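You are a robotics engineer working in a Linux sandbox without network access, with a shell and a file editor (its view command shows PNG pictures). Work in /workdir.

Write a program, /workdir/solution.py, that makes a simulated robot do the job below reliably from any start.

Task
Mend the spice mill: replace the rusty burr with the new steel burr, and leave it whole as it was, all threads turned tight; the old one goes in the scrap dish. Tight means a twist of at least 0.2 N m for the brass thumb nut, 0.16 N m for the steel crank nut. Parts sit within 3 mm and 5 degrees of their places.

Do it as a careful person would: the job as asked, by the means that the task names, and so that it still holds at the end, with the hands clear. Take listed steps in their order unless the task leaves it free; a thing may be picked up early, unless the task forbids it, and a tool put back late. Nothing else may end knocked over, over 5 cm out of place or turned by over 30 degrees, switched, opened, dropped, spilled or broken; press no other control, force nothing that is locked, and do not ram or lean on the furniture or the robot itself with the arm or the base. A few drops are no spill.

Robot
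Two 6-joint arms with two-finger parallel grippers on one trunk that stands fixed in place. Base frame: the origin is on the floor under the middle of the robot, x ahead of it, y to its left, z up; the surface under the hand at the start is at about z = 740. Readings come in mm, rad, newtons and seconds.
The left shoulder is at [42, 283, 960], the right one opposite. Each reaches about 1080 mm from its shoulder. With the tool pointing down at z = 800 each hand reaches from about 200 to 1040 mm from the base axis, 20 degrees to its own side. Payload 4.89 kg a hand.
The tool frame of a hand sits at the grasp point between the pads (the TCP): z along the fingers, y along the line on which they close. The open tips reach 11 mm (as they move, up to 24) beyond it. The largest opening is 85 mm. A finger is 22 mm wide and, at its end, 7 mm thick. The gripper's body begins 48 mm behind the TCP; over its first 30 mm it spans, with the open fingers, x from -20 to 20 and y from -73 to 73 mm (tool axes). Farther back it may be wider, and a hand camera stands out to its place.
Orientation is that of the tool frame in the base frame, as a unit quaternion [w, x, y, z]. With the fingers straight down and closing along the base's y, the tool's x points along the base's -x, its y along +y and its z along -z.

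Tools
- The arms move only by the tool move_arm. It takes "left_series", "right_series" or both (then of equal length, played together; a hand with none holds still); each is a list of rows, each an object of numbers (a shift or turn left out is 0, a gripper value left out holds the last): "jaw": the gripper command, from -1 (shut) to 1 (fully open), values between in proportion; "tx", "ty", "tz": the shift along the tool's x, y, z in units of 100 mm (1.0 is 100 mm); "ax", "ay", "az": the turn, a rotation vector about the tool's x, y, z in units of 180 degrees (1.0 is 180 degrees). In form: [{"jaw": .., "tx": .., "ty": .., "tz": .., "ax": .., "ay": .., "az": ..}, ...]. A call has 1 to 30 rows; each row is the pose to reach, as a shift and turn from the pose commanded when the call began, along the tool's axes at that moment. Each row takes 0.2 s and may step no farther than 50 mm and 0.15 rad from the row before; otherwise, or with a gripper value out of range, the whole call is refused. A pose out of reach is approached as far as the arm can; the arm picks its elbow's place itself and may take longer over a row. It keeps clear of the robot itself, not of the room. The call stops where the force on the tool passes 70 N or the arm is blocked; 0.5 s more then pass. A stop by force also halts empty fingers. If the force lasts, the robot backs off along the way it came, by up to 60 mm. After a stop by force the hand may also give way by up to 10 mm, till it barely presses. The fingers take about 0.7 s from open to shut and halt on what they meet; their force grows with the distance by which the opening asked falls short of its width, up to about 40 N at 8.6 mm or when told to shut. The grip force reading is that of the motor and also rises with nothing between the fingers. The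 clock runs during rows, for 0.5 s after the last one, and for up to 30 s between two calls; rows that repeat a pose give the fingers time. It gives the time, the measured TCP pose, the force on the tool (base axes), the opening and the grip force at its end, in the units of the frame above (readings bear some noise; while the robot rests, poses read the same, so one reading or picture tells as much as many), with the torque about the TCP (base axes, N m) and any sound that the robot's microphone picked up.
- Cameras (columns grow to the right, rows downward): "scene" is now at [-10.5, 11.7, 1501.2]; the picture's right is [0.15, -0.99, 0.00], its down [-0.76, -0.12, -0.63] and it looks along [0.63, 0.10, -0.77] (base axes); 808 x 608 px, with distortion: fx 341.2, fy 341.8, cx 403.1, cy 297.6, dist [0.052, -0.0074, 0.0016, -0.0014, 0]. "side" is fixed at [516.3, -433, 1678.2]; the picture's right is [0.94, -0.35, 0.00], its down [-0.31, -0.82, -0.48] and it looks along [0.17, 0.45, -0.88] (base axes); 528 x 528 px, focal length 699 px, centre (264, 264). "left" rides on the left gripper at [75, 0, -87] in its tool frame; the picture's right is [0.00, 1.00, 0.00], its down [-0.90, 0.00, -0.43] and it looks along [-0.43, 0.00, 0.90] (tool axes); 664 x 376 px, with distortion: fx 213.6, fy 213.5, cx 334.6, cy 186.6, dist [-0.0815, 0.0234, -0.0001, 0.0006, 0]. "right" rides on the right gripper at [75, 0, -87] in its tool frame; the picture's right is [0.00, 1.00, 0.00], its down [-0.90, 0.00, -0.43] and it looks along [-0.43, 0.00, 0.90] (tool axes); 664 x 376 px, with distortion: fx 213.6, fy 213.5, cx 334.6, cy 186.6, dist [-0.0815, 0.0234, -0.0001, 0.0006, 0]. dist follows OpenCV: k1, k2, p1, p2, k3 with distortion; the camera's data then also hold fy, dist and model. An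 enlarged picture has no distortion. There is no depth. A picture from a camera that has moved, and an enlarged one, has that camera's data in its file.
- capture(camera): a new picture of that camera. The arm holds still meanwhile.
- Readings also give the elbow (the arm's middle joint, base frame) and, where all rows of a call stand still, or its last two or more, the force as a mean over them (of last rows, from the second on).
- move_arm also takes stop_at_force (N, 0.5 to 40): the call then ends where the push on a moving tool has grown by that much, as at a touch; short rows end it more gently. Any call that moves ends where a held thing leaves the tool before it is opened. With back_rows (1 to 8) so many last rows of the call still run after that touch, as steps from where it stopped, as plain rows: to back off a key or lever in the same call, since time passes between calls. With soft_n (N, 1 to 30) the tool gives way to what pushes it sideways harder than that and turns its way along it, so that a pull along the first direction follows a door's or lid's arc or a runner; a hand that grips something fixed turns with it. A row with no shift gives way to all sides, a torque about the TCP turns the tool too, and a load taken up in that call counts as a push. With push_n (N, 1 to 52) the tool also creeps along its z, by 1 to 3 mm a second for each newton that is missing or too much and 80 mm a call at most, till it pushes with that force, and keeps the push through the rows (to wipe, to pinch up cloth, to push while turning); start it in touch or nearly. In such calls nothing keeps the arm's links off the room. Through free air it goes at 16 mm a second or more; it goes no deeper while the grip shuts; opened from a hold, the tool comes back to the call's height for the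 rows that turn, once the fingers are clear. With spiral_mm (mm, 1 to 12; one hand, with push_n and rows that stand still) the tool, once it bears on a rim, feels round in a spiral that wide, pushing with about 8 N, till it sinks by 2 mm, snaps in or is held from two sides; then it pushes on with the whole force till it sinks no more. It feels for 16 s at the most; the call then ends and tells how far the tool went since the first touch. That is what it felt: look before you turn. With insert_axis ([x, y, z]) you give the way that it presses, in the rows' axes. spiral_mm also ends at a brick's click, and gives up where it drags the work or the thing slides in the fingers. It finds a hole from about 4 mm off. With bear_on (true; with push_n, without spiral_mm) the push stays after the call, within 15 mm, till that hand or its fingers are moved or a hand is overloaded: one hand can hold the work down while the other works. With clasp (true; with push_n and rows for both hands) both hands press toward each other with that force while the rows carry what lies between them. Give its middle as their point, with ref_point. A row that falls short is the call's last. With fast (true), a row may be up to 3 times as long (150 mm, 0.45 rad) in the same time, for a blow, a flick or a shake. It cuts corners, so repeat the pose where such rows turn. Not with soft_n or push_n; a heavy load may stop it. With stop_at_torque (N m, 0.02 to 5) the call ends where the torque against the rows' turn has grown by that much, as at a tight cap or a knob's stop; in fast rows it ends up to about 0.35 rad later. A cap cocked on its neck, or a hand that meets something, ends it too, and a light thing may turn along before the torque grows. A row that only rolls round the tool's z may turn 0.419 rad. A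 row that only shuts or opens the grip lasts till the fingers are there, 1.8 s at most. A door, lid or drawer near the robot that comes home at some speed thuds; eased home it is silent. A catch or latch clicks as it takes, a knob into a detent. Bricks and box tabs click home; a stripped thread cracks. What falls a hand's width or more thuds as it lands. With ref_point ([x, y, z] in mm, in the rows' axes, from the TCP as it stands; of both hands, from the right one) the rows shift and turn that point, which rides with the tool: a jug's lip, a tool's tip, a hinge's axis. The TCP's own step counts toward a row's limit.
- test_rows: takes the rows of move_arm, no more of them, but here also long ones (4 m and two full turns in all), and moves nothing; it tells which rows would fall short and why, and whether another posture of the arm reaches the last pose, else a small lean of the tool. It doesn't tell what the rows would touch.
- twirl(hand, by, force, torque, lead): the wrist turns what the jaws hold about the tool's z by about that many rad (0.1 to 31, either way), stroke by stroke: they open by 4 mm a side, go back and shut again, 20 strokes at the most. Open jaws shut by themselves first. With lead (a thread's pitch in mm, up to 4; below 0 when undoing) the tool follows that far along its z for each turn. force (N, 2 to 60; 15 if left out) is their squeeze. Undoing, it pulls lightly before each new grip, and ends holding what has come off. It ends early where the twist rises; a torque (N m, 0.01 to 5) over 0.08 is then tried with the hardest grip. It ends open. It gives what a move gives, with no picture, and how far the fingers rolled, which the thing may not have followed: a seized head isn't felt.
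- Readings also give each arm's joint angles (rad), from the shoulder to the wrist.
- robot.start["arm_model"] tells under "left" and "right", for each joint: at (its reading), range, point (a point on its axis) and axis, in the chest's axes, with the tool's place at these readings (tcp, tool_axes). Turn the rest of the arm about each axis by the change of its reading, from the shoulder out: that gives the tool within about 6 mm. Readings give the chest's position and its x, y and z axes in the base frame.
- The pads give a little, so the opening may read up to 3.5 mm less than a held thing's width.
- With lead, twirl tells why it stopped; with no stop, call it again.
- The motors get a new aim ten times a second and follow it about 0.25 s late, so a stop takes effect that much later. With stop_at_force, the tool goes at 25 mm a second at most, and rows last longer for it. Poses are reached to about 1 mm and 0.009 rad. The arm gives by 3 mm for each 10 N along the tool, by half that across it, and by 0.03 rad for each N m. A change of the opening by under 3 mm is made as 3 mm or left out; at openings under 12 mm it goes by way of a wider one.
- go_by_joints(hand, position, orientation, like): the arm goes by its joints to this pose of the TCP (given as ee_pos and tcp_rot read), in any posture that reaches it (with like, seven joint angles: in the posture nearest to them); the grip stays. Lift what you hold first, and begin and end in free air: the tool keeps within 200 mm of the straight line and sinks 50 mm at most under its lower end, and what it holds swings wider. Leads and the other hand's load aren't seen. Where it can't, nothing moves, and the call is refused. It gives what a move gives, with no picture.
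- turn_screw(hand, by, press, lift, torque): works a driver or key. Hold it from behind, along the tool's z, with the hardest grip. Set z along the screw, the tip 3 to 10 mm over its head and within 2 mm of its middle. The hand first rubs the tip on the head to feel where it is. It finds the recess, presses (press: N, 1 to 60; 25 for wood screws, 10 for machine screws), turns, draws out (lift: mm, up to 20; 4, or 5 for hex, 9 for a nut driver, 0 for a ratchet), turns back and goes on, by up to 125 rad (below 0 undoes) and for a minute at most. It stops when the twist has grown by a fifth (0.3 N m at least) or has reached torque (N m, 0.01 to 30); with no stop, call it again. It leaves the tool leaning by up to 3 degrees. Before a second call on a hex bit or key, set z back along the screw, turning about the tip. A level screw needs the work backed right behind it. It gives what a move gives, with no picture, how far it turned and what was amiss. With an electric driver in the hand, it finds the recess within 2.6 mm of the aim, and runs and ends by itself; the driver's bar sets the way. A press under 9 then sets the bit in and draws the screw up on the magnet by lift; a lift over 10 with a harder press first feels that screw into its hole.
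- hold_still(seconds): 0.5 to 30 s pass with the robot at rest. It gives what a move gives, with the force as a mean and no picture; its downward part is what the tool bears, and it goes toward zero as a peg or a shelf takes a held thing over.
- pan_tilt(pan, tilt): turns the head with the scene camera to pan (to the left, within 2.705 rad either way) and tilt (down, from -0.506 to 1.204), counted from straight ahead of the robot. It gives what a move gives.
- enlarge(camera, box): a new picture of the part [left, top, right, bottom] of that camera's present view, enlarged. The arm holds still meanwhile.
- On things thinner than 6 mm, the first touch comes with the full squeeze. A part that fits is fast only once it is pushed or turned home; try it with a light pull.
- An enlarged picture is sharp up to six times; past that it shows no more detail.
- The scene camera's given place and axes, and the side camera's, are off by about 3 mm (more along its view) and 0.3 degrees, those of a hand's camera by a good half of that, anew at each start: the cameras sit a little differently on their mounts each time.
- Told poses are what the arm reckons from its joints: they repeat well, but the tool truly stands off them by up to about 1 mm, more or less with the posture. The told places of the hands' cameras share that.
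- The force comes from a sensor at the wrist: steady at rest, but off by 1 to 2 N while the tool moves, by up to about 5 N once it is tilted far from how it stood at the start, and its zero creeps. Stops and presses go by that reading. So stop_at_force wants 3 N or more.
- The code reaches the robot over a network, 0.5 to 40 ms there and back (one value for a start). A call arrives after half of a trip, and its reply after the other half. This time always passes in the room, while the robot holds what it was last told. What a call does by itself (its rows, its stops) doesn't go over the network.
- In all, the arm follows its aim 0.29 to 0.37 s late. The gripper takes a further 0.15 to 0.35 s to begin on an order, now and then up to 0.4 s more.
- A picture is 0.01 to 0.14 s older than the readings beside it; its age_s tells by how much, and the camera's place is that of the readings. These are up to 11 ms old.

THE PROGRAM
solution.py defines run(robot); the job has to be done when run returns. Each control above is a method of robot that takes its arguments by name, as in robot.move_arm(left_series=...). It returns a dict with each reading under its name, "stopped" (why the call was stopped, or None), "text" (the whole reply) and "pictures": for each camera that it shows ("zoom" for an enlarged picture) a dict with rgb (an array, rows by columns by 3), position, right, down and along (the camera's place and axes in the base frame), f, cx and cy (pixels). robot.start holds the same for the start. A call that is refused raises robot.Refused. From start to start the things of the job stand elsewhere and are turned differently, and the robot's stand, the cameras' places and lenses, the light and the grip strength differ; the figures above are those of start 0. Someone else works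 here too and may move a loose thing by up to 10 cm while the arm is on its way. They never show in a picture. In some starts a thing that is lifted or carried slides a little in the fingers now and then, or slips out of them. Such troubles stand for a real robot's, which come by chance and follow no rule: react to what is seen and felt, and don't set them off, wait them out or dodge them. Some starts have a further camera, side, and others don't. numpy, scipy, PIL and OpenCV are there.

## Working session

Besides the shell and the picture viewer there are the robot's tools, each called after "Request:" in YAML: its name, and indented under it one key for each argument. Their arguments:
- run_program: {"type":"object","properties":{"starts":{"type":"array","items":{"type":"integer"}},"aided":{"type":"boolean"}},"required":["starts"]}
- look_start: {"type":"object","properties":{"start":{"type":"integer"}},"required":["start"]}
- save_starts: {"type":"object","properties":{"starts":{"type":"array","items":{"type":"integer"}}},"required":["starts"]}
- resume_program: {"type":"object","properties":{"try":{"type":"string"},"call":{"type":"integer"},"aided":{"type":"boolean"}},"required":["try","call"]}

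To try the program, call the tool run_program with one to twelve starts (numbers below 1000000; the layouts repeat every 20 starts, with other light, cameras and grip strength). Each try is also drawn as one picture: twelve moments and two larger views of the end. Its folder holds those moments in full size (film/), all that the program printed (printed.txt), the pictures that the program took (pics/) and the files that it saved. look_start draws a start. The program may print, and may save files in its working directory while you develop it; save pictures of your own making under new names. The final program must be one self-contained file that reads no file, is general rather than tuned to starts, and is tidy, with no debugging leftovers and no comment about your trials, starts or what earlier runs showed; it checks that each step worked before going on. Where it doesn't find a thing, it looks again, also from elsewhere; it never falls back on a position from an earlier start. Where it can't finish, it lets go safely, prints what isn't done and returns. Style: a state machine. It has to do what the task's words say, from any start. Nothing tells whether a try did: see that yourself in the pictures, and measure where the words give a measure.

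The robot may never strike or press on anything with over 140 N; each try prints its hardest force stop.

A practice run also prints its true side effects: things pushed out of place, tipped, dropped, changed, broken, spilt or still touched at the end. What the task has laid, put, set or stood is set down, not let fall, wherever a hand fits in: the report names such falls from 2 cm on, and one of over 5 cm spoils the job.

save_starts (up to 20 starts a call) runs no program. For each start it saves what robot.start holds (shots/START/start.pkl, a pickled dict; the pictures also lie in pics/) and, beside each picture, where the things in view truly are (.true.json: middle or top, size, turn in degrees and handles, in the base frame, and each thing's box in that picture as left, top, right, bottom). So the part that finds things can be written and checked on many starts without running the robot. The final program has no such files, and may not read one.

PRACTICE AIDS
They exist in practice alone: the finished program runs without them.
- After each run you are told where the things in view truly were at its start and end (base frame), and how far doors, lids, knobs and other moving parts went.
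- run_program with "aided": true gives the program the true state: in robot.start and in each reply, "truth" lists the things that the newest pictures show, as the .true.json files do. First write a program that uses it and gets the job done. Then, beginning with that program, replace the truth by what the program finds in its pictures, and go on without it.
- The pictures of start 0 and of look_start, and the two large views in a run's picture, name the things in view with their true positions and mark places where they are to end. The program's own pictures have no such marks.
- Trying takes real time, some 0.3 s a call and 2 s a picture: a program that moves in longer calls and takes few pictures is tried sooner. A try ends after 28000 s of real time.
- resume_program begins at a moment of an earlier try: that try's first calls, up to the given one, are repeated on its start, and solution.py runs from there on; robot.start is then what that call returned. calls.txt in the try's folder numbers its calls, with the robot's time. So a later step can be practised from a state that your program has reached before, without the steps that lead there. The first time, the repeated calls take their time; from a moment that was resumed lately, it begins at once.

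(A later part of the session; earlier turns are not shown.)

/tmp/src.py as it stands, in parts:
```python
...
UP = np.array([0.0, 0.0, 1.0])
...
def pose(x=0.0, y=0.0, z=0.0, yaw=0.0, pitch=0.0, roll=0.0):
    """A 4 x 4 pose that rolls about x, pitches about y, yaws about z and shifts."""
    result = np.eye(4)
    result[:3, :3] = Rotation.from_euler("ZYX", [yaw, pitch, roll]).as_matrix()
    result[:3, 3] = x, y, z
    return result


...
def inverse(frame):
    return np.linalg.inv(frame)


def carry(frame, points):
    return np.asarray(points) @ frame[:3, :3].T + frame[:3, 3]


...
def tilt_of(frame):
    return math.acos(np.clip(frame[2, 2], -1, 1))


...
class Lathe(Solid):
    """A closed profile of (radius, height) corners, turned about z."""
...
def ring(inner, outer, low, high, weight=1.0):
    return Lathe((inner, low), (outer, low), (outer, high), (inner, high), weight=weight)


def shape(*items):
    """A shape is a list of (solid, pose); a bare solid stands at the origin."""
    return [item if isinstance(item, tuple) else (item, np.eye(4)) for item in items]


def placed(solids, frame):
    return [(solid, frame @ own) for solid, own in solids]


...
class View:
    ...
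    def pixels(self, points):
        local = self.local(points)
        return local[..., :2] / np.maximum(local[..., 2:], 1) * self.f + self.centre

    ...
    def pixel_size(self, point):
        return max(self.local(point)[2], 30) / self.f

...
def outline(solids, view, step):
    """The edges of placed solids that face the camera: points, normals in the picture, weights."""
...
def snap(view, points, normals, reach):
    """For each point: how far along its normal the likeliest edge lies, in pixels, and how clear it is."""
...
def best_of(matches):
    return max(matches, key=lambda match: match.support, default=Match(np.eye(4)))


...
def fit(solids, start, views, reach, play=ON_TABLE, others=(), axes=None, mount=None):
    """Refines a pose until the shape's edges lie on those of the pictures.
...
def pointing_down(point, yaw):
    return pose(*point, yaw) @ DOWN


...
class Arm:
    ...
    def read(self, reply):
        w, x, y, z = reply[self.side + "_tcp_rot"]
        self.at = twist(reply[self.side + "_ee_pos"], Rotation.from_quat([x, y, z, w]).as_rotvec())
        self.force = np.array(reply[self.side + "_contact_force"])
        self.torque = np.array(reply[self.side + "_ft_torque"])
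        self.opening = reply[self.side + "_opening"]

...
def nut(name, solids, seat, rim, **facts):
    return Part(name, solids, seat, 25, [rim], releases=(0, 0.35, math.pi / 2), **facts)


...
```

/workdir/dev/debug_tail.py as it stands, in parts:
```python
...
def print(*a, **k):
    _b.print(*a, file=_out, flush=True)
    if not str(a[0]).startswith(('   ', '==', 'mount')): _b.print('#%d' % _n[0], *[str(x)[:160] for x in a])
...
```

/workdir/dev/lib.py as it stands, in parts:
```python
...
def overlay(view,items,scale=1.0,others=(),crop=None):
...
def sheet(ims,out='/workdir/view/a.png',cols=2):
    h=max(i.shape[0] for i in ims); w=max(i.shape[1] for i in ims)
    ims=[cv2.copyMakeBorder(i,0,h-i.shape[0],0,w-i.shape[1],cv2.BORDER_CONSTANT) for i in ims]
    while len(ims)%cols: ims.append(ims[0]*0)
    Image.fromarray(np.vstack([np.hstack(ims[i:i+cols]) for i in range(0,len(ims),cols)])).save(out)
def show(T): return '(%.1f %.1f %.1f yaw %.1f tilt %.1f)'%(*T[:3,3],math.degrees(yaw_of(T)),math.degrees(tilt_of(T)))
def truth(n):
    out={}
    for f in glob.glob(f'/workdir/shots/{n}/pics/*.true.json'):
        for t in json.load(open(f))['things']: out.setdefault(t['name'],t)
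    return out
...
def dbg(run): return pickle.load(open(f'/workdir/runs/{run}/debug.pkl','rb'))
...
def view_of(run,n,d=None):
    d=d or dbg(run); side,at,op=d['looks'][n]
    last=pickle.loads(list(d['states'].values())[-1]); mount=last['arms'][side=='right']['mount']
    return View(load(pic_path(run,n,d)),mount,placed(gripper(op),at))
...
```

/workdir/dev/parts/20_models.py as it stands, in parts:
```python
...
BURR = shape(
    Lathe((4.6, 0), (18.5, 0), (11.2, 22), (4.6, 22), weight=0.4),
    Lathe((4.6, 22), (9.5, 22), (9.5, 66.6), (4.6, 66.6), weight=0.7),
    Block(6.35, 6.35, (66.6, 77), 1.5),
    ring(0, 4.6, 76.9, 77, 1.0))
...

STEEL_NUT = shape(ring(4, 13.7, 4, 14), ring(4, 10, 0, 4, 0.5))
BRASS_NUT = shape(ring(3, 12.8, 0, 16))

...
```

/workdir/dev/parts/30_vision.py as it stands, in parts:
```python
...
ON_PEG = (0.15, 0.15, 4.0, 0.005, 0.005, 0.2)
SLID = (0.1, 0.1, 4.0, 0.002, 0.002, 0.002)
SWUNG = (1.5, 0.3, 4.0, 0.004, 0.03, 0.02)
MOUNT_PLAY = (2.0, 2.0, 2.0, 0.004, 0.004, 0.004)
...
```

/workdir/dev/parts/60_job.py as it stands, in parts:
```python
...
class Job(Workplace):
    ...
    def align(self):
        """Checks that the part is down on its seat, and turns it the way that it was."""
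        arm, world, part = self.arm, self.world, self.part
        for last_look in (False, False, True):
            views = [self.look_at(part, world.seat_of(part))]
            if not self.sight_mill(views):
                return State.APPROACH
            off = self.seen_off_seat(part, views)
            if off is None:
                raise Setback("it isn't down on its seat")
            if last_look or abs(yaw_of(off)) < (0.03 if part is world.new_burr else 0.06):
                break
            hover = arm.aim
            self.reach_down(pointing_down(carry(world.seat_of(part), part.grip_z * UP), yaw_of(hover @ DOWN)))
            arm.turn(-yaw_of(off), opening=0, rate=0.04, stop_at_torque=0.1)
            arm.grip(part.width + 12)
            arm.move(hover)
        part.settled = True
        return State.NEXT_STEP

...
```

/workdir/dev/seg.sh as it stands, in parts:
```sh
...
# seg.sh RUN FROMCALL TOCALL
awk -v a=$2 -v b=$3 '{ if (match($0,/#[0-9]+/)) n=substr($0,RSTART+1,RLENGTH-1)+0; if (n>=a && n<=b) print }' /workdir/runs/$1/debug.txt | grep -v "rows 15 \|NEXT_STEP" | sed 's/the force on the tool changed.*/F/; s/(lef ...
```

View /workdir/view/a.png

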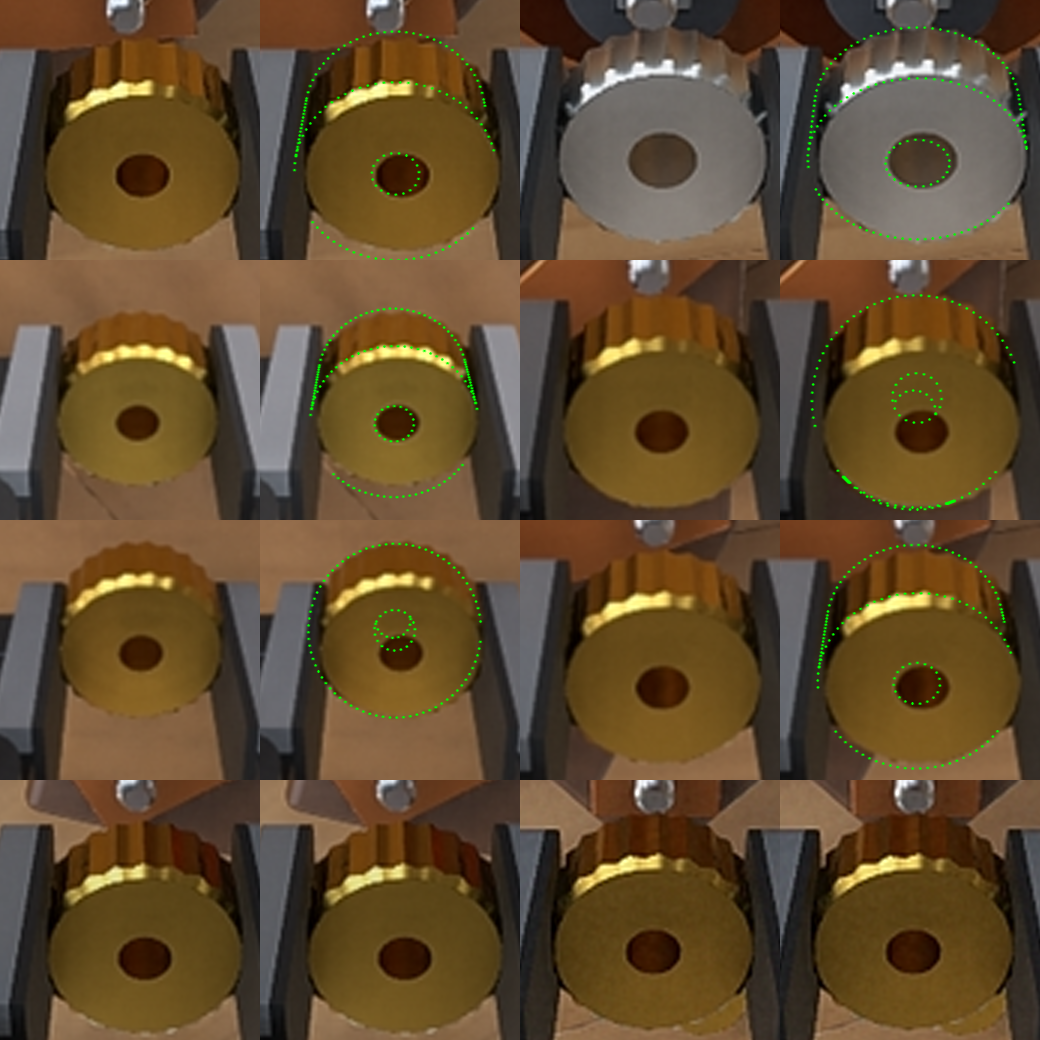

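```bash
cd /workdir && cat > dev/t11.py <<'EOF'
exec(open('/workdir/dev/lib.py').read())
t=truth(0)
for k,v in t.items(): print(k,{a:b for a,b in v.items() if a not in('box','name')})
ims=[]
d=dbg('017_start6')
for e in d['log']:
    if 'NUT' in e[0]: print(e[0],show(e[2]),'%.2f'%e[3],e[4])
for e in [e for e in d['log'] if 'NUT' in e[0]][:12]:
    v=view_of('017_start6',e[4][0],d); c=carry(e[2],[0,0,8.]); s=v.pixel_size(c)
    ims.append(overlay(v,[],s*7,crop=(c,130)))
sheet(ims,cols=4)
EOF
python3 dev/t11.py
```

```text
wooden spice mill {'centre': [527.0, 77.0, 836.0], 'size': [150.0, 150.0, 193.0], 'yaw': -109.0, 'tilt': 0, 'foot_top_z': [740.0, 933.0]}
steel burr {'centre': [571.0, 326.0, 778.0], 'size': [39.0, 39.0, 77.0], 'yaw': -26.0, 'tilt': 0, 'foot_top_z': [740.0, 817.0]}
copper hopper {'centre': [527.0, 77.0, 873.0], 'size': [186.0, 87.0, 63.0], 'yaw': -64.0, 'tilt': 0, 'foot_top_z': [842.0, 905.0]}
mill crank {'centre': [492.0, 61.0, 925.0], 'size': [108.0, 31.0, 36.0], 'yaw': -154.0, 'tilt': 2, 'foot_top_z': [905.0, 945.0]}
brass thumb nut {'centre': [491.0, 151.0, 853.0], 'size': [26.0, 26.0, 16.0], 'yaw': -109.0, 'tilt': 0, 'foot_top_z': [845.0, 861.0]}
steel crank nut {'centre': [527.0, 77.0, 927.0], 'size': [28.0, 28.0, 14.0], 'yaw': -109.0, 'tilt': 0, 'foot_top_z': [920.0, 934.0]}
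rusty burr {'centre': [527.0, 77.0, 880.0], 'size': [39.0, 39.0, 77.0], 'yaw': -154.0, 'tilt': 0, 'foot_top_z': [842.0, 919.0]}
spice scrap {'top': [657.0, -152.0, 744.0], 'size': [134.0, 94.0], 'yaw': -90.0}
spice mill drawer {'centre': [504.0, 85.0, 774.0], 'handles': [[451.0, 104.0, 778.0]], 'moves': 'slides', 'axis': [-0.94, 0.33, 0.0], 'now': 0.0, 'shut_open': [0.0, 70.0]}
spare part board {'centre': [684.0, 320.0, 750.0], 'size': [110.0, 100.0, 20.0], 'yaw': -94.0, 'tilt': 0, 'foot_top_z': [740.0, 760.0]}
STEEL_NUT (639.6 90.9 740.0 yaw 56.5 tilt 0.0) 0.69 [55]
BRASS_NUT (489.2 257.8 740.0 yaw 123.7 tilt 0.0) 0.68 [111]
BRASS_NUT (443.0 -148.6 740.0 yaw -11.2 tilt 0.0) 0.67 [143]
BRASS_NUT (442.2 -147.9 740.0 yaw -11.2 tilt 0.0) 0.58 [244]
BRASS_NUT (488.5 258.6 740.0 yaw 123.7 tilt 0.0) 0.67 [279]
BRASS_NUT (461.4 -147.8 740.0 yaw 34.2 tilt 0.0) 0.31 [294]
BRASS_NUT (462.4 -137.8 739.6 yaw 39.1 tilt 5.6) 0.68 [303, 305, 307]
BRASS_NUT (462.2 -138.0 739.6 yaw 36.6 tilt 5.6) 0.79 [310]
BRASS_NUT (461.1 -146.4 740.0 yaw -78.6 tilt 0.0) 0.25 [325]
BRASS_NUT (459.8 -141.6 739.7 yaw 16.0 tilt 7.1) 0.68 [334, 336, 338]
BRASS_NUT (459.3 -141.3 739.7 yaw 25.3 tilt 7.1) 0.71 [340]
BRASS_NUT (506.8 255.6 740.0 yaw 101.3 tilt 0.0) 0.67 [352]
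BRASS_NUT (506.2 255.3 740.0 yaw 101.3 tilt 0.0) 0.69 [354]
STEEL_NUT (639.3 91.4 740.0 yaw 56.5 tilt 0.0) 0.66 [411]
STEEL_NUT (434.1 57.1 919.2 yaw 11.1 tilt 0.1) 0.68 [445, 447, 449]
BRASS_NUT (418.3 137.8 844.2 yaw 11.1 tilt 0.1) 0.72 [445, 447, 449]
BRASS_NUT (450.0 -23.7 843.5 yaw 11.1 tilt 0.0) 0.73 [445, 447, 449]
```

View /workdir/view/a.png

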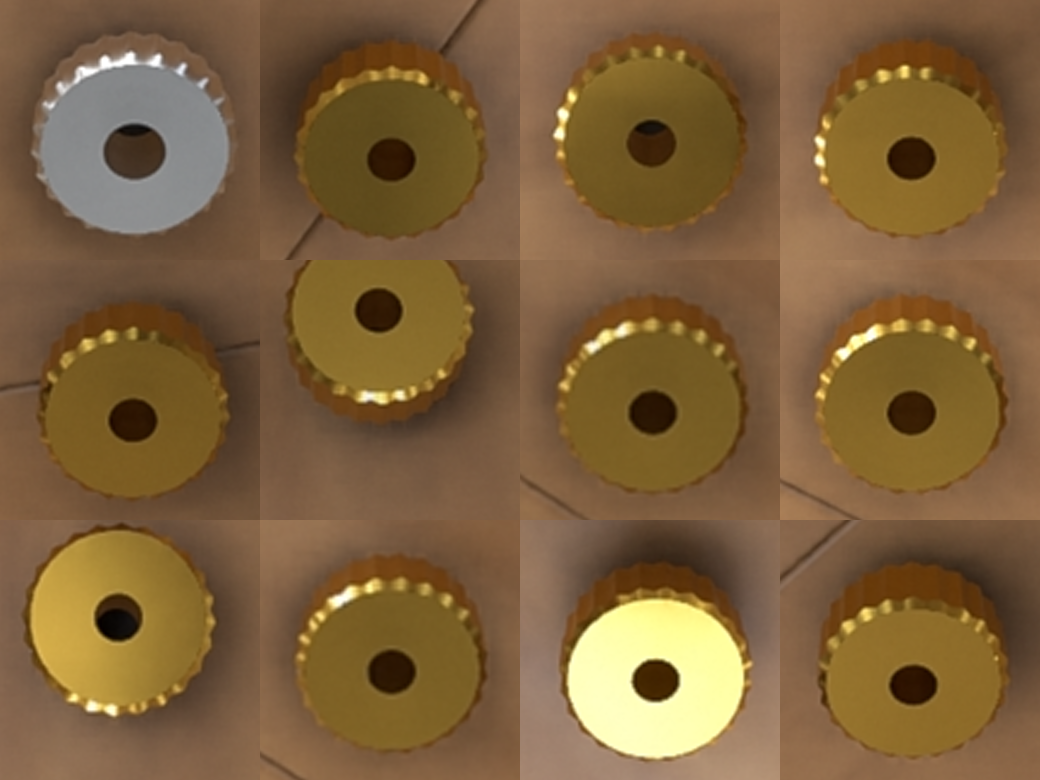

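```bash
cd /workdir && cat > dev/t12.py <<'EOF'
exec(open('/workdir/dev/lib.py').read())
from scipy.optimize import minimize
data={'STEEL_NUT':[], 'BRASS_NUT':[]}
for run in ['017_start1','017_start5','017_start6','017_start7']:
    d=dbg(run)
    for e in d['log']:
        if e[0] in data and len(e[4])==1 and e[3]>0.55 and abs(e[2][2,3]-740)<1:
            p=e[2].copy(); data[e[0]].append((view_of(run,e[4][0],d),pose(p[0,3],p[1,3],740)))
def circ(r,z,w=1): return Lathe((0,z-0.01),(r,z-0.01),(r,z),(0,z),weight=w)
for name,h,r0,rh in (('BRASS_NUT',16,12,3.1),('STEEL_NUT',14,13,4.1)):
    res=[]
    for v,p in data[name]:
        sol=shape(circ(r0,h),circ(rh,h+0.01))
        m=fit(sol,p,[v],2)
        out=[]
        for r,z,reach in ((r0,h,0.7),(rh,h,0.7)):
            P,n,w=outline(placed(shape(circ(r,z)),m.pose),v,1.0)
            s=v.pixel_size(P[0]); off,cl=snap(v,P,n,reach/s)
            c=v.pixels(carry(m.pose,[0,0,z])); sg=np.sign(((v.pixels(P)-c)*n).sum(1))
            out.append(r+np.median((off*sg)[cl>0.5])*s)
        res.append(out+[m.support])
    print(name,np.array(res).T)
EOF
python3 dev/t12.py
```

```text
BRASS_NUT [[11.94 12.02 12.19 11.97 12.03 12.06 12.07 12.05 12.1  12.04 12.18 12.02 12.06 12.03 11.99 12.02 12.15 12.04 12.16 12.05]
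 [ 3.26  3.3   3.28  3.26  3.31  3.3   3.3   3.3   3.23  3.32  3.23  3.23  3.24  3.13  3.17  3.22  3.17  3.16  3.15  3.12]
 [ 0.89  0.87  0.79  0.85  0.81  0.76  0.72  0.74  0.84  0.84  0.82  0.83  0.87  1.    0.81  0.81  0.76  0.74  0.73  0.73]]
STEEL_NUT [[13.02 13.01 13.01 13.05 13.07 13.05 13.09 13.13]
 [ 4.28  4.28  4.33  4.31  4.24  4.17  4.13  4.11]
 [ 0.89  0.83  0.87  0.86  0.92  0.87  0.86  0.78]]
```

```bash
cd /workdir && cat > dev/t13.py <<'EOF'
exec(open('/workdir/dev/lib.py').read())
import re
def mods(lo,w):
    return {'brass':shape(ring(3.2,12,0,16),ring(8,12.8,lo,15,w)),'steel':shape(ring(4.2,13,4,14),ring(8,13.8,4+lo,13,w),ring(4.2,10,0,4,0.3))}
cases=[]
for run in ['017_start1','017_start5','017_start6','017_start7']:
    d=dbg(run)
    for l in open(f'runs/{run}/debug.txt'):
        m=re.match(r'\s+held (brass|steel) (thumb|crank) nut.*pic (\d+)',l)
        if m: cases.append((run,m[1],int(m[3]),view_of(run,int(m[3]),d),d['looks'][int(m[3])][1]))
h0=inverse(pointing_down(25*UP,0))
for run,k,n,v,at in cases:
    s=''
    for lo,w in ((0,0.3),(1,0.3)):
        sol=mods(lo,w)[k]
        m=fit(sol,at@h0,[v],4,(0.5,0.7,4,0.002,0.002,0.002),axes=at[:3,:3]); h=inverse(at)@m.pose
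        s+=' | %s %.2f'%(h[:3,3]-h0[:3,3],m.support)
    c=carry(h0,[0,0,8])
    ms=[fit(sol,at@pose(*c+[0,0,sl],pitch=sw)@pose(*-c)@h0,[v],4,(1.5,0.7,4,0.004,0.03,0.02),axes=at[:3,:3]) for sl in (0,5) for sw in (0,0.15,-0.15,0.4,-0.4,0.8,-0.8)]
    print(run[-1],k,n,s,'|',' '.join('%.2f'%m.support for m in ms), '%.0f'%math.degrees(tilt_of(inverse(at@h0)@best_of(ms).pose)))
EOF
python3 dev/t13.py
```

```text
1 steel 50  | [-0.29 -0.22 -1.91] 0.83 | [-0.27 -0.23 -1.92] 0.84 | 0.85 0.76 0.68 0.34 0.44 0.37 0.47 0.33 0.59 0.33 0.33 0.25 0.25 0.28 1
1 brass 92  | [-0.2   0.03 -0.87] 0.78 | [-0.21  0.05 -0.87] 0.79 | 0.81 0.71 0.69 0.57 0.50 0.32 0.58 0.82 0.74 0.44 0.43 0.44 0.30 0.32 0
1 brass 121  | [-0.19  0.12 -0.95] 0.80 | [-0.2   0.11 -0.95] 0.80 | 0.82 0.69 0.69 0.57 0.51 0.31 0.56 0.50 0.41 0.43 0.44 0.44 0.30 0.31 0
1 brass 208  | [-0.22  1.51 -1.2 ] 0.79 | [-0.25  1.51 -1.18] 0.78 | 0.65 0.72 0.69 0.45 0.46 0.27 0.47 0.44 0.35 0.37 0.34 0.31 0.27 0.29 5
1 brass 211  | [-0.16  1.34 -0.84] 0.80 | [-0.16  1.34 -0.83] 0.81 | 0.82 0.77 0.68 0.48 0.45 0.25 0.48 0.24 0.34 0.38 0.42 0.27 0.25 0.29 0
1 brass 246  | [-0.18  1.2  -0.68] 0.81 | [-0.19  1.21 -0.67] 0.82 | 0.82 0.74 0.67 0.45 0.44 0.29 0.48 0.78 0.71 0.34 0.35 0.37 0.24 0.31 0
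1 brass 248  | [-0.15  0.9  -0.37] 0.79 | [-0.16  0.9  -0.36] 0.79 | 0.80 0.71 0.68 0.52 0.49 0.25 0.53 0.80 0.54 0.39 0.43 0.37 0.27 0.32 0
1 brass 251  | [-0.14  0.92 -0.16] 0.81 | [-0.14  0.92 -0.16] 0.81 | 0.82 0.73 0.68 0.51 0.47 0.26 0.50 0.83 0.73 0.40 0.44 0.41 0.30 0.43 0
1 steel 301  | [-0.09  1.28 -0.03] 0.81 | [-0.    1.28 -0.1 ] 0.81 | 0.81 0.74 0.67 0.39 0.44 0.23 0.48 0.81 0.73 0.63 0.39 0.45 0.26 0.26 0
1 steel 303  | [-0.05  1.52 -0.23] 0.81 | [ 0.    1.52 -0.27] 0.80 | 0.81 0.74 0.66 0.37 0.47 0.23 0.49 0.80 0.73 0.47 0.35 0.46 0.23 0.22 0
1 steel 306  | [-0.11  1.29 -0.17] 0.81 | [-0.04  1.29 -0.23] 0.81 | 0.82 0.77 0.66 0.42 0.40 0.22 0.45 0.81 0.77 0.58 0.38 0.40 0.22 0.33 1
5 steel 50  | [-0.27 -0.76 -1.95] 0.81 | [-0.23 -0.76 -1.99] 0.81 | 0.83 0.76 0.68 0.31 0.43 0.31 0.46 0.31 0.39 0.29 0.38 0.25 0.24 0.30 1
5 brass 92  | [-0.09 -0.73  0.45] 0.79 | [-0.1  -0.73  0.45] 0.80 | 0.80 0.68 0.68 0.51 0.50 0.32 0.56 0.81 0.67 0.60 0.25 0.40 0.32 0.44 0
5 brass 120  | [-0.03 -0.83  0.13] 0.82 | [-0.05 -0.84  0.14] 0.82 | 0.82 0.69 0.71 0.55 0.47 0.29 0.57 0.82 0.70 0.55 0.30 0.42 0.30 0.30 0
5 brass 234  | [ 0.08  0.08 -0.4 ] 0.78 | [ 0.08  0.09 -0.41] 0.79 | 0.79 0.70 0.72 0.53 0.49 0.29 0.55 0.79 0.69 0.48 0.30 0.47 0.28 0.29 0
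5 brass 270  | [-0.12  0.29 -0.08] 0.82 | [-0.11  0.3  -0.08] 0.82 | 0.82 0.71 0.69 0.53 0.51 0.29 0.52 0.81 0.71 0.53 0.29 0.52 0.32 0.24 0
5 brass 273  | [-0.2   0.2  -0.24] 0.79 | [-0.23  0.2  -0.21] 0.80 | 0.80 0.70 0.71 0.54 0.54 0.32 0.52 0.81 0.70 0.42 0.35 0.37 0.35 0.36 0
5 steel 323  | [-0.21  0.12 -0.81] 0.79 | [-0.12  0.13 -0.87] 0.80 | 0.80 0.75 0.69 0.36 0.47 0.26 0.49 0.80 0.75 0.47 0.42 0.47 0.22 0.25 0
5 steel 326  | [-0.17  0.02 -0.4 ] 0.81 | [-0.09  0.01 -0.46] 0.81 | 0.81 0.76 0.67 0.35 0.49 0.29 0.46 0.82 0.74 0.50 0.38 0.47 0.26 0.29 0
6 steel 51  | [-0.03  0.54 -0.83] 0.83 | [ 0.    0.54 -0.85] 0.83 | 0.83 0.70 0.69 0.46 0.49 0.30 0.44 0.82 0.62 0.68 0.30 0.41 0.29 0.30 0
6 brass 107  | [-0.28 -0.29 -0.74] 0.78 | [-0.29 -0.28 -0.73] 0.78 | 0.83 0.77 0.70 0.55 0.58 0.37 0.60 0.73 0.76 0.47 0.44 0.42 0.36 0.31 1
6 brass 137  | [-0.02  0.7   0.06] 0.79 | [-0.02  0.7   0.06] 0.80 | 0.80 0.70 0.67 0.54 0.47 0.28 0.54 0.79 0.68 0.37 0.24 0.47 0.31 0.45 0
6 brass 139  | [0.15 0.94 1.08] 0.84 | [0.14 0.94 1.09] 0.85 | 0.82 0.68 0.72 0.57 0.52 0.28 0.52 0.86 0.66 0.74 0.30 0.49 0.31 0.45 0
6 brass 251  | [-0.01  0.63  0.4 ] 0.82 | [-0.01  0.62  0.41] 0.83 | 0.82 0.73 0.72 0.49 0.50 0.27 0.56 0.83 0.75 0.50 0.27 0.48 0.30 0.25 0
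6 brass 286  | [ 0.01  1.08 -0.29] 0.80 | [ 0.02  1.1  -0.3 ] 0.80 | 0.80 0.68 0.72 0.49 0.47 0.24 0.52 0.80 0.66 0.31 0.23 0.36 0.25 0.27 0
6 brass 290  | [ 0.23 -0.18  1.05] 0.77 | [ 0.21 -0.19  1.06] 0.78 | 0.79 0.63 0.80 0.56 0.53 0.30 0.51 0.80 0.62 0.80 0.54 0.50 0.29 0.47 1
6 brass 318  | [-0.01  0.32 -0.77] 0.21 | [-0.1   0.61 -1.53] 0.30 | 0.30 0.25 0.74 0.19 0.54 0.37 0.50 0.75 0.50 0.75 0.46 0.56 0.28 0.33 2
6 brass 321  | [-0.03  0.51 -1.79] 0.33 | [ 0.05  0.46 -1.57] 0.33 | 0.34 0.32 0.31 0.42 0.53 0.45 0.53 0.79 0.59 0.78 0.48 0.59 0.31 0.54 2
6 brass 348  | [0.05 0.51 4.75] 0.45 | [0.05 0.51 4.75] 0.46 | 0.45 0.28 0.42 0.35 0.49 0.38 0.27 0.46 0.40 0.42 0.39 0.27 0.20 0.24 24
6 brass 361  | [0.04 1.18 0.51] 0.82 | [0.02 1.18 0.53] 0.83 | 0.83 0.72 0.69 0.45 0.46 0.25 0.45 0.83 0.72 0.70 0.22 0.46 0.21 0.29 0
6 brass 363  | [-0.08  0.96 -0.23] 0.81 | [-0.11  0.96 -0.2 ] 0.81 | 0.81 0.73 0.68 0.45 0.46 0.25 0.48 0.81 0.72 0.32 0.42 0.34 0.26 0.36 0
6 brass 366  | [-0.05  1.48  0.01] 0.84 | [-0.06  1.49  0.02] 0.84 | 0.84 0.73 0.69 0.45 0.41 0.26 0.37 0.81 0.73 0.28 0.37 0.35 0.30 0.37 0
6 steel 418  | [-0.06  0.72 -0.73] 0.76 | [ 0.    0.72 -0.76] 0.76 | 0.76 0.67 0.67 0.34 0.45 0.28 0.48 0.74 0.66 0.61 0.35 0.44 0.28 0.28 0
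7 steel 50  | [ 0.19  0.94 -0.38] 0.73 | [ 0.19  0.93 -0.38] 0.73 | 0.75 0.66 0.66 0.42 0.53 0.30 0.51 0.74 0.65 0.66 0.27 0.55 0.28 0.23 0
7 brass 92  | [-0.12  0.54 -0.54] 0.79 | [-0.12  0.54 -0.54] 0.79 | 0.80 0.72 0.69 0.57 0.49 0.32 0.54 0.80 0.42 0.64 0.42 0.40 0.32 0.31 1
7 brass 122  | [-0.08  1.04  0.01] 0.74 | [-0.08  1.04  0.01] 0.75 | 0.74 0.63 0.68 0.51 0.39 0.28 0.51 0.73 0.62 0.33 0.22 0.36 0.30 0.27 0
7 brass 206  | [ 0.06 -0.45 -0.43] 0.72 | [ 0.05 -0.44 -0.42] 0.72 | 0.71 0.64 0.67 0.49 0.41 0.31 0.51 0.72 0.64 0.41 0.25 0.39 0.30 0.22 0
7 brass 241  | [-0.11  0.3  -0.31] 0.78 | [-0.13  0.3  -0.29] 0.78 | 0.78 0.73 0.63 0.46 0.42 0.31 0.46 0.79 0.72 0.45 0.27 0.37 0.24 0.27 0
7 brass 244  | [-0.19  0.53 -0.23] 0.77 | [-0.2   0.52 -0.22] 0.76 | 0.78 0.74 0.63 0.46 0.42 0.26 0.45 0.78 0.73 0.55 0.31 0.32 0.27 0.30 1
7 steel 297  | [ 0.17 -0.26 -0.74] 0.72 | [ 0.22 -0.26 -0.76] 0.72 | 0.73 0.65 0.62 0.38 0.43 0.28 0.44 0.72 0.63 0.61 0.35 0.39 0.27 0.22 0
```

```bash
cd /workdir && python3 - <<'EOF'
import re
p='dev/parts/20_models.py'; s=open(p).read()
s=s.replace("""STEEL_NUT = shape(ring(4, 13.7, 4, 14), ring(4, 10, 0, 4, 0.5))
BRASS_NUT = shape(ring(3, 12.8, 0, 16))""","""STEEL_NUT = shape(ring(4.2, 13, 4, 14), ring(8, 13.8, 5, 13, 0.3), ring(4.2, 10, 0, 4, 0.3))
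BRASS_NUT = shape(ring(3.2, 12, 0, 16), ring(8, 12.8, 1, 15, 0.3))""")
open(p,'w').write(s)
p='dev/parts/30_vision.py'; s=open(p).read()
s=s.replace("SLID = (0.1, 0.1, 4.0, 0.002, 0.002, 0.002)\nSWUNG = (1.5, 0.3, 4.0,","SLID = (0.5, 0.8, 4.0, 0.002, 0.002, 0.002)\nSWUNG = (1.5, 0.8, 4.0,")
open(p,'w').write(s)
EOF
cat > dev/t14.py <<'EOF'
exec(open('/workdir/dev/lib.py').read())
ims=[]
for run in ['017_start1','017_start5','017_start6']:
    d=dbg(run)
    es=[e for e in d['log'] if e[0]=='BURR' and e[3]>0.58]
    print(run,[(e[4],round(e[3],2)) for e in es])
    for e in (es[0],es[-1]):
        v=view_of(run,e[4][0],d); c=carry(e[2],[0,0,38.]); s=v.pixel_size(c)
        ims.append(overlay(v,[],s*4,crop=(c,165)));ims.append(overlay(v,[placed(BURR,e[2])],s*4,crop=(c,165)))
sheet(ims,cols=4)
EOF
python3 dev/t14.py
```

```text
017_start1 [([20, 22, 24], np.float64(0.82)), ([167], np.float64(0.7)), ([171], np.float64(0.86)), ([183], np.float64(0.77)), ([341], np.float64(0.63))]
017_start5 [([20, 22, 24], np.float64(0.8)), ([150, 152, 154], np.float64(0.61)), ([150, 152, 154], np.float64(0.61)), ([150, 152, 154], np.float64(0.62)), ([173, 175, 177], np.float64(0.61)), ([173, 175, 177], np.float64(0.6)), ([192], np.float64(0.77)), ([194], np.float64(0.84)), ([206], np.float64(0.79)), ([360], np.float64(0.77))]
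017_start6 [([20, 23, 25], np.float64(0.77)), ([171], np.float64(0.76)), ([175], np.float64(0.61)), ([212], np.float64(0.88)), ([214], np.float64(0.85)), ([226], np.float64(0.82)), ([452], np.float64(0.72))]
```

View /workdir/view/a.png

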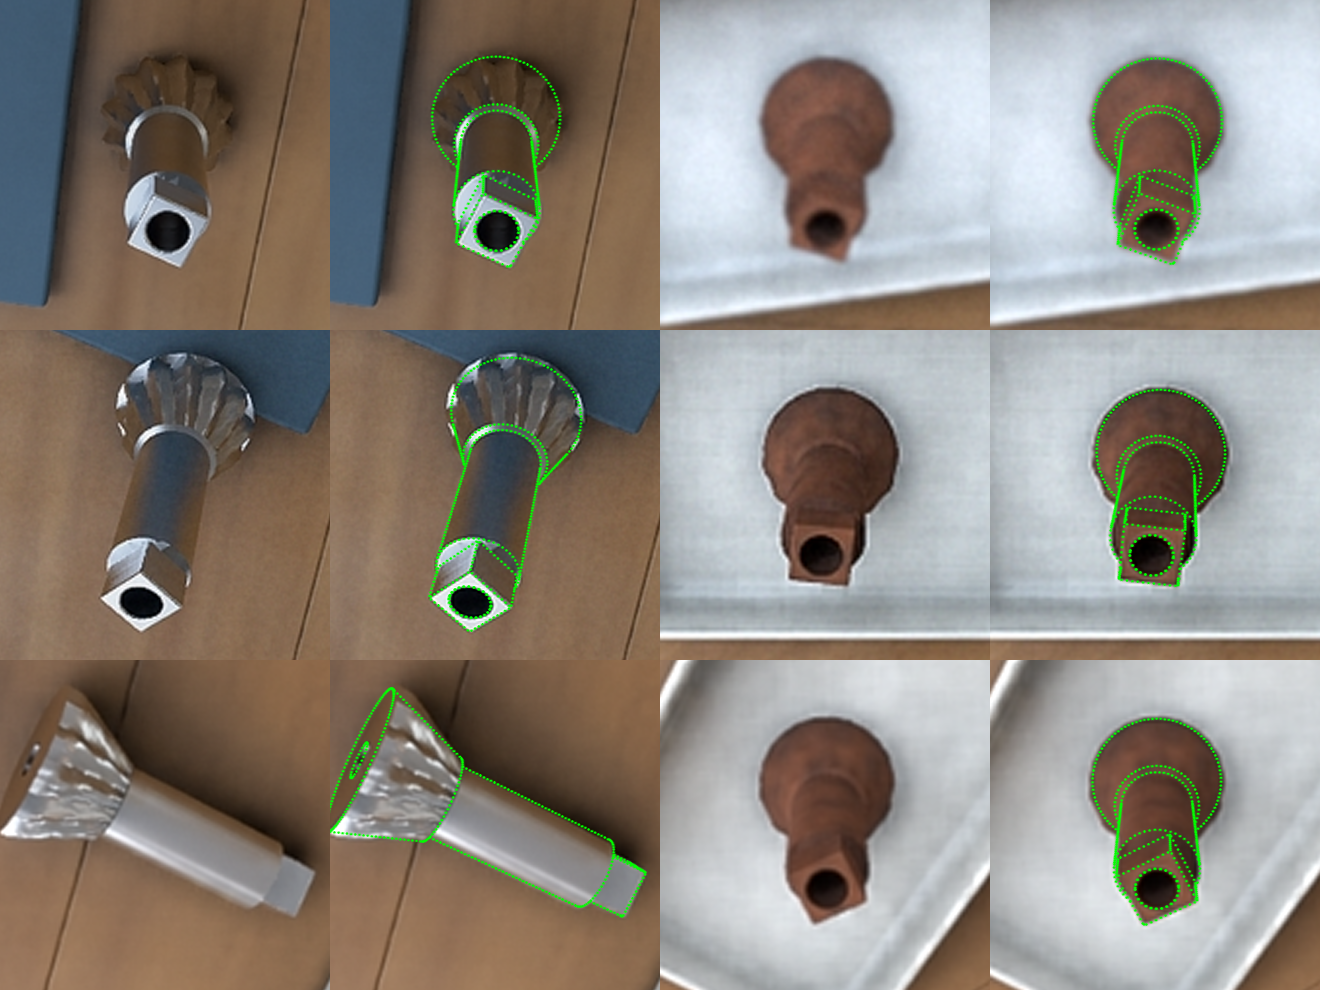

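```bash
cd /workdir && cat > dev/t15.py <<'EOF'
exec(open('/workdir/dev/lib.py').read())
for n in range(20):
    t=truth(n)
    f=lambda k: (t[k].get('centre') or t[k].get('top'))[:2] if k in t else None
    print(n,'mill',f('wooden spice mill'),'burr',f('steel burr'),t['steel burr']['tilt'] if 'steel burr' in t else None,'dish',f('spice scrap'),'board',f('spare part board'))
for run in ['017_start1','017_start5','017_start6','017_start7']:
    d=dbg(run); print(run)
    for k,s in d['states'].items():
        if k[1] in('NEXT_STEP',):
            w=pickle.loads(s); print('  ',k[0],w['world']['mill'][:2,3],w['world']['dish'][:2,3], None if w['parts'][-1]['pose'] is None else w['parts'][-1]['pose'][:2,3]) if k[0]<30 or k==list(d['states'])[-2] else None
EOF
python3 dev/t15.py; ls runs/017_start1; cat runs/017_start1/printed.txt | head -30
```

```text
0 mill [527.0, 77.0] burr [571.0, 326.0] 0 dish [657.0, -152.0] board [684.0, 320.0]
1 mill [551.0, 7.0] burr [755.0, 264.0] 0 dish [715.0, -249.0] board [677.0, 257.0]
2 mill [382.0, 7.0] burr [548.0, 340.0] 0 dish [574.0, -188.0] board [534.0, 289.0]
3 mill [620.0, 241.0] burr [668.0, 515.0] 0 dish [641.0, 27.0] board [668.0, 466.0]
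4 mill [512.0, 100.0] burr [679.0, 407.0] 0 dish [722.0, -65.0] board None
5 mill [531.0, 49.0] burr [686.0, 282.0] 17 dish [649.0, -164.0] board [687.0, 358.0]
6 mill [434.0, 55.0] burr [707.0, 353.0] 97 dish [600.0, -157.0] board [599.0, 405.0]
7 mill [477.0, 116.0] burr [681.0, 408.0] 0 dish [683.0, -100.0] board [640.0, 427.0]
8 mill [601.0, 231.0] burr [544.0, 519.0] 0 dish [638.0, -32.0] board [602.0, 409.0]
9 mill [432.0, 5.0] burr [608.0, 369.0] 0 dish [558.0, -203.0] board [574.0, 233.0]
10 mill [626.0, 115.0] burr [649.0, 474.0] 0 dish [673.0, -90.0] board [618.0, 442.0]
11 mill [480.0, -1.0] burr [624.0, 373.0] 0 dish [648.0, -153.0] board None
12 mill [427.0, 118.0] burr [523.0, 328.0] 0 dish [554.0, -60.0] board [563.0, 366.0]
13 mill [368.0, 77.0] burr [491.0, 376.0] 0 dish [479.0, -132.0] board [492.0, 338.0]
14 mill [362.0, 219.0] burr [558.0, 327.0] 0 dish [550.0, -209.0] board None
15 mill [506.0, 4.0] burr [758.0, 301.0] 97 dish [672.0, -141.0] board [649.0, 295.0]
16 mill [514.0, -48.0] burr [614.0, 252.0] 18 dish [648.0, -257.0] board [667.0, 308.0]
17 mill [425.0, 87.0] burr [610.0, 375.0] 0 dish [584.0, -130.0] board [572.0, 343.0]
18 mill [484.0, 88.0] burr [553.0, 266.0] 0 dish [533.0, -148.0] board [554.0, 302.0]
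19 mill [433.0, 130.0] burr [563.0, 321.0] 0 dish [546.0, -43.0] board [533.0, 440.0]
017_start1
   24 [550.58   6.89] [ 716.76 -248.65] [755.32 263.95]
   330 [551.06   8.37] [ 717.28 -248.47] None
017_start5
   24 [531.77  48.45] [ 648.58 -169.97] [690.52 291.38]
   351 [531.05  46.41] [ 652.36 -166.56] None
017_start6
   25 [433.72  55.73] [ 602.09 -157.07] [669.49 362.45]
   443 [434.    57.05] [ 602.71 -154.42] None
017_start7
   24 [475.74 116.7 ] [ 682.64 -101.44] [680.42 408.63]
   322 [474.21 116.71] [683.99 -98.65] None
calls.txt
debug.pkl
debug.txt
film
film.png
pics
printed.txt
solution.py
#342 The mill is mended.
#342 END real 800s sim 800s
```

```bash
cd /workdir && for r in 017_start1 017_start5 017_start6 017_start7; do echo $r; grep "stop_at_tor" runs/$r/debug.txt | grep -v "rows 15 .*op [0-9.]* $" | sed 's/(left hand)//; s/stop_at_tor/sat/' | cut -c1-190; done | head -60
```

```text
017_start1
   #218 488s l rows 14 {'push_n': 3, 'sat': 0.1} (535.3 -74.1 875.1 y168.0 t0.3) w -2.74 F [-3.  -2.4  2.4] Tz 0.03 op 26.0 
   #230 542s l rows 15 {'sat': 0.08} (536.8 -73.4 869.2 y-157.2 t0.0) w -2.14 F [ 2.4 -0.9  0.8] Tz -0.01 op 25.2 row 15 : the torque grew by the amount asked; the com
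   #232 549s l rows 18 {'sat': 0.30000000000000004} (535.5 -73.9 869.7 y50.2 t0.3) w 1.48 F [-0.4 -0.7  0.3] Tz -0.18 op 25.6 row 10 : the torque grew by the amount asked; the com
   #234 552s l rows 18 {'sat': 0.30000000000000004} (535.5 -73.9 869.6 y49.3 t0.3) w 1.47 F [-0.8 -0.8  0.5] Tz -0.11 op 25.6 row 4 : the torque grew by the amount asked; the comm
   #258 591s l rows 14 {'push_n': 3, 'sat': 0.1} (565.7 87.4 876.4 y-178.2 t0.4) w -2.75 F [-6.7 -2.3  2.8] Tz 0.04 op 25.2 
   #270 645s l rows 15 {'sat': 0.08} (566.9 88.2 870.6 y-140.4 t0.2) w -2.09 F [-1.  -0.6 -0.2] Tz -0.04 op 25.2 row 14 : the torque grew by the amount asked; the com
   #272 651s l rows 18 {'sat': 0.30000000000000004} (566.4 88.2 870.8 y67.2 t0.3) w 1.53 F [-1.5 -0.4  0.2] Tz -0.22 op 25.6 row 8 : the torque grew by the amount asked; the comm
   #274 655s l rows 18 {'sat': 0.30000000000000004} (566.4 88.2 870.7 y66.0 t0.3) w 1.51 F [-0.3 -0.4  0.2] Tz -0.16 op 25.6 row 4 : the torque grew by the amount asked; the comm
   #312 714s l rows 14 {'push_n': 3, 'sat': 0.1} (550.6 7.6 950.6 y174.4 t0.3) w -2.75 F [-1.1 -3.5  1.6] Tz 0.04 op 27.6 
   #324 768s l rows 15 {'sat': 0.08} (551.0 8.1 944.4 y-129.7 t0.1) w -1.77 F [-1.8 -3.5  0.3] Tz -0.13 op 27.2 row 15 : the torque grew by the amount asked; the com
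   #326 775s l rows 18 {'sat': 0.26} (551.0 8.6 944.4 y68.4 t0.3) w 1.68 F [-0.6 -0.7  0.2] Tz -0.22 op 27.2 row 6 : the torque grew by the amount asked; the comm
   #328 778s l rows 18 {'sat': 0.26} (551.1 8.6 944.5 y66.5 t0.2) w 1.65 F [-0.4 -0.3  0.3] Tz -0.28 op 26.8 row 4 : the torque grew by the amount asked; the comm
017_start5
   #241 516s l rows 14 {'push_n': 3, 'sat': 0.1} (607.0 17.5 876.3 y177.3 t0.3) w -2.75 F [-0.6 -1.3  3.9] Tz 0.02 op 25.5 
   #253 572s l rows 15 {'sat': 0.08} (606.9 17.9 870.6 y-138.3 t0.1) w -1.98 F [0.3 0.2 0.9] Tz -0.07 op 26.0 row 14 : the torque grew by the amount asked; the com
   #255 580s l rows 18 {'sat': 0.30000000000000004} (606.9 17.9 870.4 y58.9 t0.1) w 1.46 F [ 1.2 -0.2  0.7] Tz -0.29 op 25.3 row 10 : the torque grew by the amount asked; the com
   #257 582s l rows 18 {'sat': 0.30000000000000004} (607.0 17.9 870.4 y57.6 t0.1) w 1.44 F [0.1 0.3 0.8] Tz -0.29 op 25.3 row 4 : the torque grew by the amount asked; the comm
   #280 617s l rows 14 {'push_n': 3, 'sat': 0.1} (454.8 76.5 874.9 y175.8 t0.3) w -2.75 F [0.1 2.8 1.4] Tz 0.01 op 25.5 
   #292 672s l rows 15 {'sat': 0.08} (453.9 76.5 869.1 y-147.4 t0.3) w -2.11 F [-1.   0.3  0.5] Tz -0.03 op 25.3 row 15 : the torque grew by the amount asked; the com
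   #294 680s l rows 18 {'sat': 0.30000000000000004} (453.8 76.9 869.2 y51.4 t0.1) w 1.36 F [-0.2  0.6  0.3] Tz -0.20 op 25.5 row 12 : the torque grew by the amount asked; the com
   #296 683s l rows 18 {'sat': 0.30000000000000004} (453.8 76.9 869.3 y50.3 t0.1) w 1.34 F [ 0.1 -0.5  0. ] Tz -0.13 op 25.5 row 4 : the torque grew by the amount asked; the comm
   #333 746s l rows 14 {'push_n': 3, 'sat': 0.1} (530.7 47.4 950.8 y176.9 t0.3) w -2.75 F [-0.9  2.3  1.1] Tz 0.03 op 27.9 
   #345 804s l rows 15 {'sat': 0.08} (530.6 47.3 945.0 y-122.4 t0.2) w -1.69 F [-1.2 -1.8  1. ] Tz -0.13 op 27.9 row 13 : the torque grew by the amount asked; the com
   #347 811s l rows 18 {'sat': 0.26} (530.7 47.8 945.2 y62.3 t0.1) w 1.53 F [0.2 0.2 0.2] Tz -0.26 op 27.3 row 8 : the torque grew by the amount asked; the comm
   #349 814s l rows 18 {'sat': 0.26} (530.7 47.8 945.2 y60.9 t0.2) w 1.51 F [0.1 0.6 1. ] Tz -0.28 op 27.3 row 4 : the torque grew by the amount asked; the comm
017_start6
   #258 561s l rows 14 {'push_n': 3, 'sat': 0.1} (449.1 -24.5 875.3 y166.4 t0.4) w -2.75 F [-2.1 -1.7  3.1] Tz 0.02 op 25.7 
   #270 615s l rows 15 {'sat': 0.08} (449.9 -24.8 869.5 y-148.3 t0.3) w -1.97 F [1.4 0.9 0.8] Tz -0.07 op 25.2 row 15 : the torque grew by the amount asked; the com
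   #272 622s l rows 18 {'sat': 0.30000000000000004} (449.9 -24.8 869.1 y45.9 t0.3) w 1.42 F [-0.4  2.2  0.8] Tz -0.29 op 24.8 row 11 : the torque grew by the amount asked; the com
   #274 625s l rows 18 {'sat': 0.30000000000000004} (449.9 -24.8 869.2 y44.8 t0.2) w 1.40 F [-0.2  1.7  1. ] Tz -0.32 op 24.8 row 4 : the torque grew by the amount asked; the comm
   #372 775s l rows 14 {'push_n': 3, 'sat': 0.1} (418.5 136.5 875.4 y-179.1 t0.1) w -2.75 F [0.1 1.4 3.6] Tz 0.01 op 25.2 
   #384 829s l rows 15 {'sat': 0.08} (418.9 137.0 868.8 y-131.4 t0.2) w -1.92 F [0.1 1.1 0.4] Tz -0.06 op 25.2 row 15 : the torque grew by the amount asked; the com
   #386 839s l rows 18 {'sat': 0.30000000000000004} (419.0 137.3 868.8 y41.0 t0.2) w 1.09 F [0.2 1.3 0.2] Tz -0.19 op 25.2 row 17 : the torque grew by the amount asked; the com
   #388 844s l rows 18 {'sat': 0.30000000000000004} (419.2 137.2 868.8 y24.6 t0.2) w 0.80 F [0.  1.8 1. ] Tz -0.05 op 25.2 row 7 : the torque grew by the amount asked; the comm
   #425 902s l rows 14 {'push_n': 3, 'sat': 0.1} (434.0 56.2 951.5 y173.1 t0.2) w -2.75 F [-2.6 -1.5  2.3] Tz 0.01 op 27.2 
   #437 958s l rows 15 {'sat': 0.08} (433.8 55.9 945.0 y-121.2 t0.1) w -1.60 F [0.6 1.4 0.6] Tz -0.16 op 26.9 row 14 : the torque grew by the amount asked; the com
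   #439 963s l rows 18 {'sat': 0.26} (433.8 55.7 945.1 y70.0 t0.2) w 1.74 F [0.1 1.4 0.6] Tz -0.18 op 27.5 row 5 : the torque grew by the amount asked; the comm
   #441 966s l rows 18 {'sat': 0.26} (433.8 55.7 945.1 y68.7 t0.2) w 1.71 F [0.8 1.9 0.3] Tz -0.14 op 27.5 row 4 : the torque grew by the amount asked; the comm
017_start7
   #171 415s l rows 6 {'sat': 0.1} (475.3 117.1 907.9 y-7.3 t0.4) w 0.24 F [-0.6 -0.2 -0.3] Tz 0.02 op 18.7 
   #177 424s l rows 6 {'sat': 0.1} (475.6 116.6 908.2 y-26.7 t0.2) w -0.10 F [0.  0.3 0. ] Tz 0.04 op 18.7 
   #213 483s l rows 14 {'push_n': 3, 'sat': 0.1} (448.4 38.5 877.1 y172.3 t0.4) w -2.75 F [-6.2 -2.2  3.2] Tz 0.05 op 25.2 
   #225 539s l rows 15 {'sat': 0.08} (449.8 38.4 870.8 y-171.1 t0.3) w -2.46 F [-0.5 -0.8  0.3] Tz -0.07 op 25.2 row 15 : the torque grew by the amount asked; the com
   #227 546s l rows 18 {'sat': 0.30000000000000004} (450.2 38.6 870.9 y57.6 t0.3) w 1.53 F [ 0.3  0.7 -0.1] Tz -0.26 op 25.2 row 9 : the torque grew by the amount asked; the comm
   #229 550s l rows 18 {'sat': 0.30000000000000004} (450.0 38.6 871.0 y55.9 t0.5) w 1.50 F [-0.3  0.1 -0.4] Tz -0.28 op 25.2 row 4 : the torque grew by the amount asked; the comm
   #251 586s l rows 14 {'push_n': 3, 'sat': 0.1} (501.1 194.6 874.6 y-169.2 t0.3) w -2.75 F [0.1 3.  2.5] Tz 0.05 op 25.6 
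   #263 640s l rows 15 {'sat': 0.08} (500.6 194.7 869.0 y-138.1 t0.1) w -2.21 F [0.2 0.2 0.3] Tz -0.07 op 24.8 row 15 : the torque grew by the amount asked; the com
   #265 647s l rows 18 {'sat': 0.30000000000000004} (500.1 194.7 868.9 y81.1 t0.1) w 1.62 F [-0.1  0.3 -0.2] Tz -0.10 op 25.2 row 8 : the torque grew by the amount asked; the comm
   #267 650s l rows 18 {'sat': 0.30000000000000004} (500.4 194.7 868.9 y80.0 t0.1) w 1.60 F [-0.1  0.1 -0.3] Tz -0.21 op 25.2 row 4 : the torque grew by the amount asked; the comm
   #304 708s l rows 14 {'push_n': 3, 'sat': 0.1} (474.2 116.4 951.3 y-178.7 t0.2) w -2.75 F [-0.5 -0.5  2.8] Tz 0.03 op 28.1 
   #316 760s l rows 15 {'sat': 0.08} (474.3 116.2 944.3 y-129.3 t0.3) w -1.89 F [-0.5 -0.8  0.3] Tz 0.05 op 26.6 row 15 : the torque grew by the amount asked; the com
   #318 768s l rows 18 {'sat': 0.26} (474.7 116.5 944.0 y69.3 t0.1) w 1.58 F [-0.5  1.1 -0.6] Tz -0.21 op 27.4 row 10 : the torque grew by the amount asked; the com
   #320 771s l rows 18 {'sat': 0.26} (474.7 116.5 943.9 y64.7 t0.0) w 1.50 F [-0.4  0.4 -0.2] Tz -0.24 op 26.6 row 4 : the torque grew by the amount asked; the comm
```

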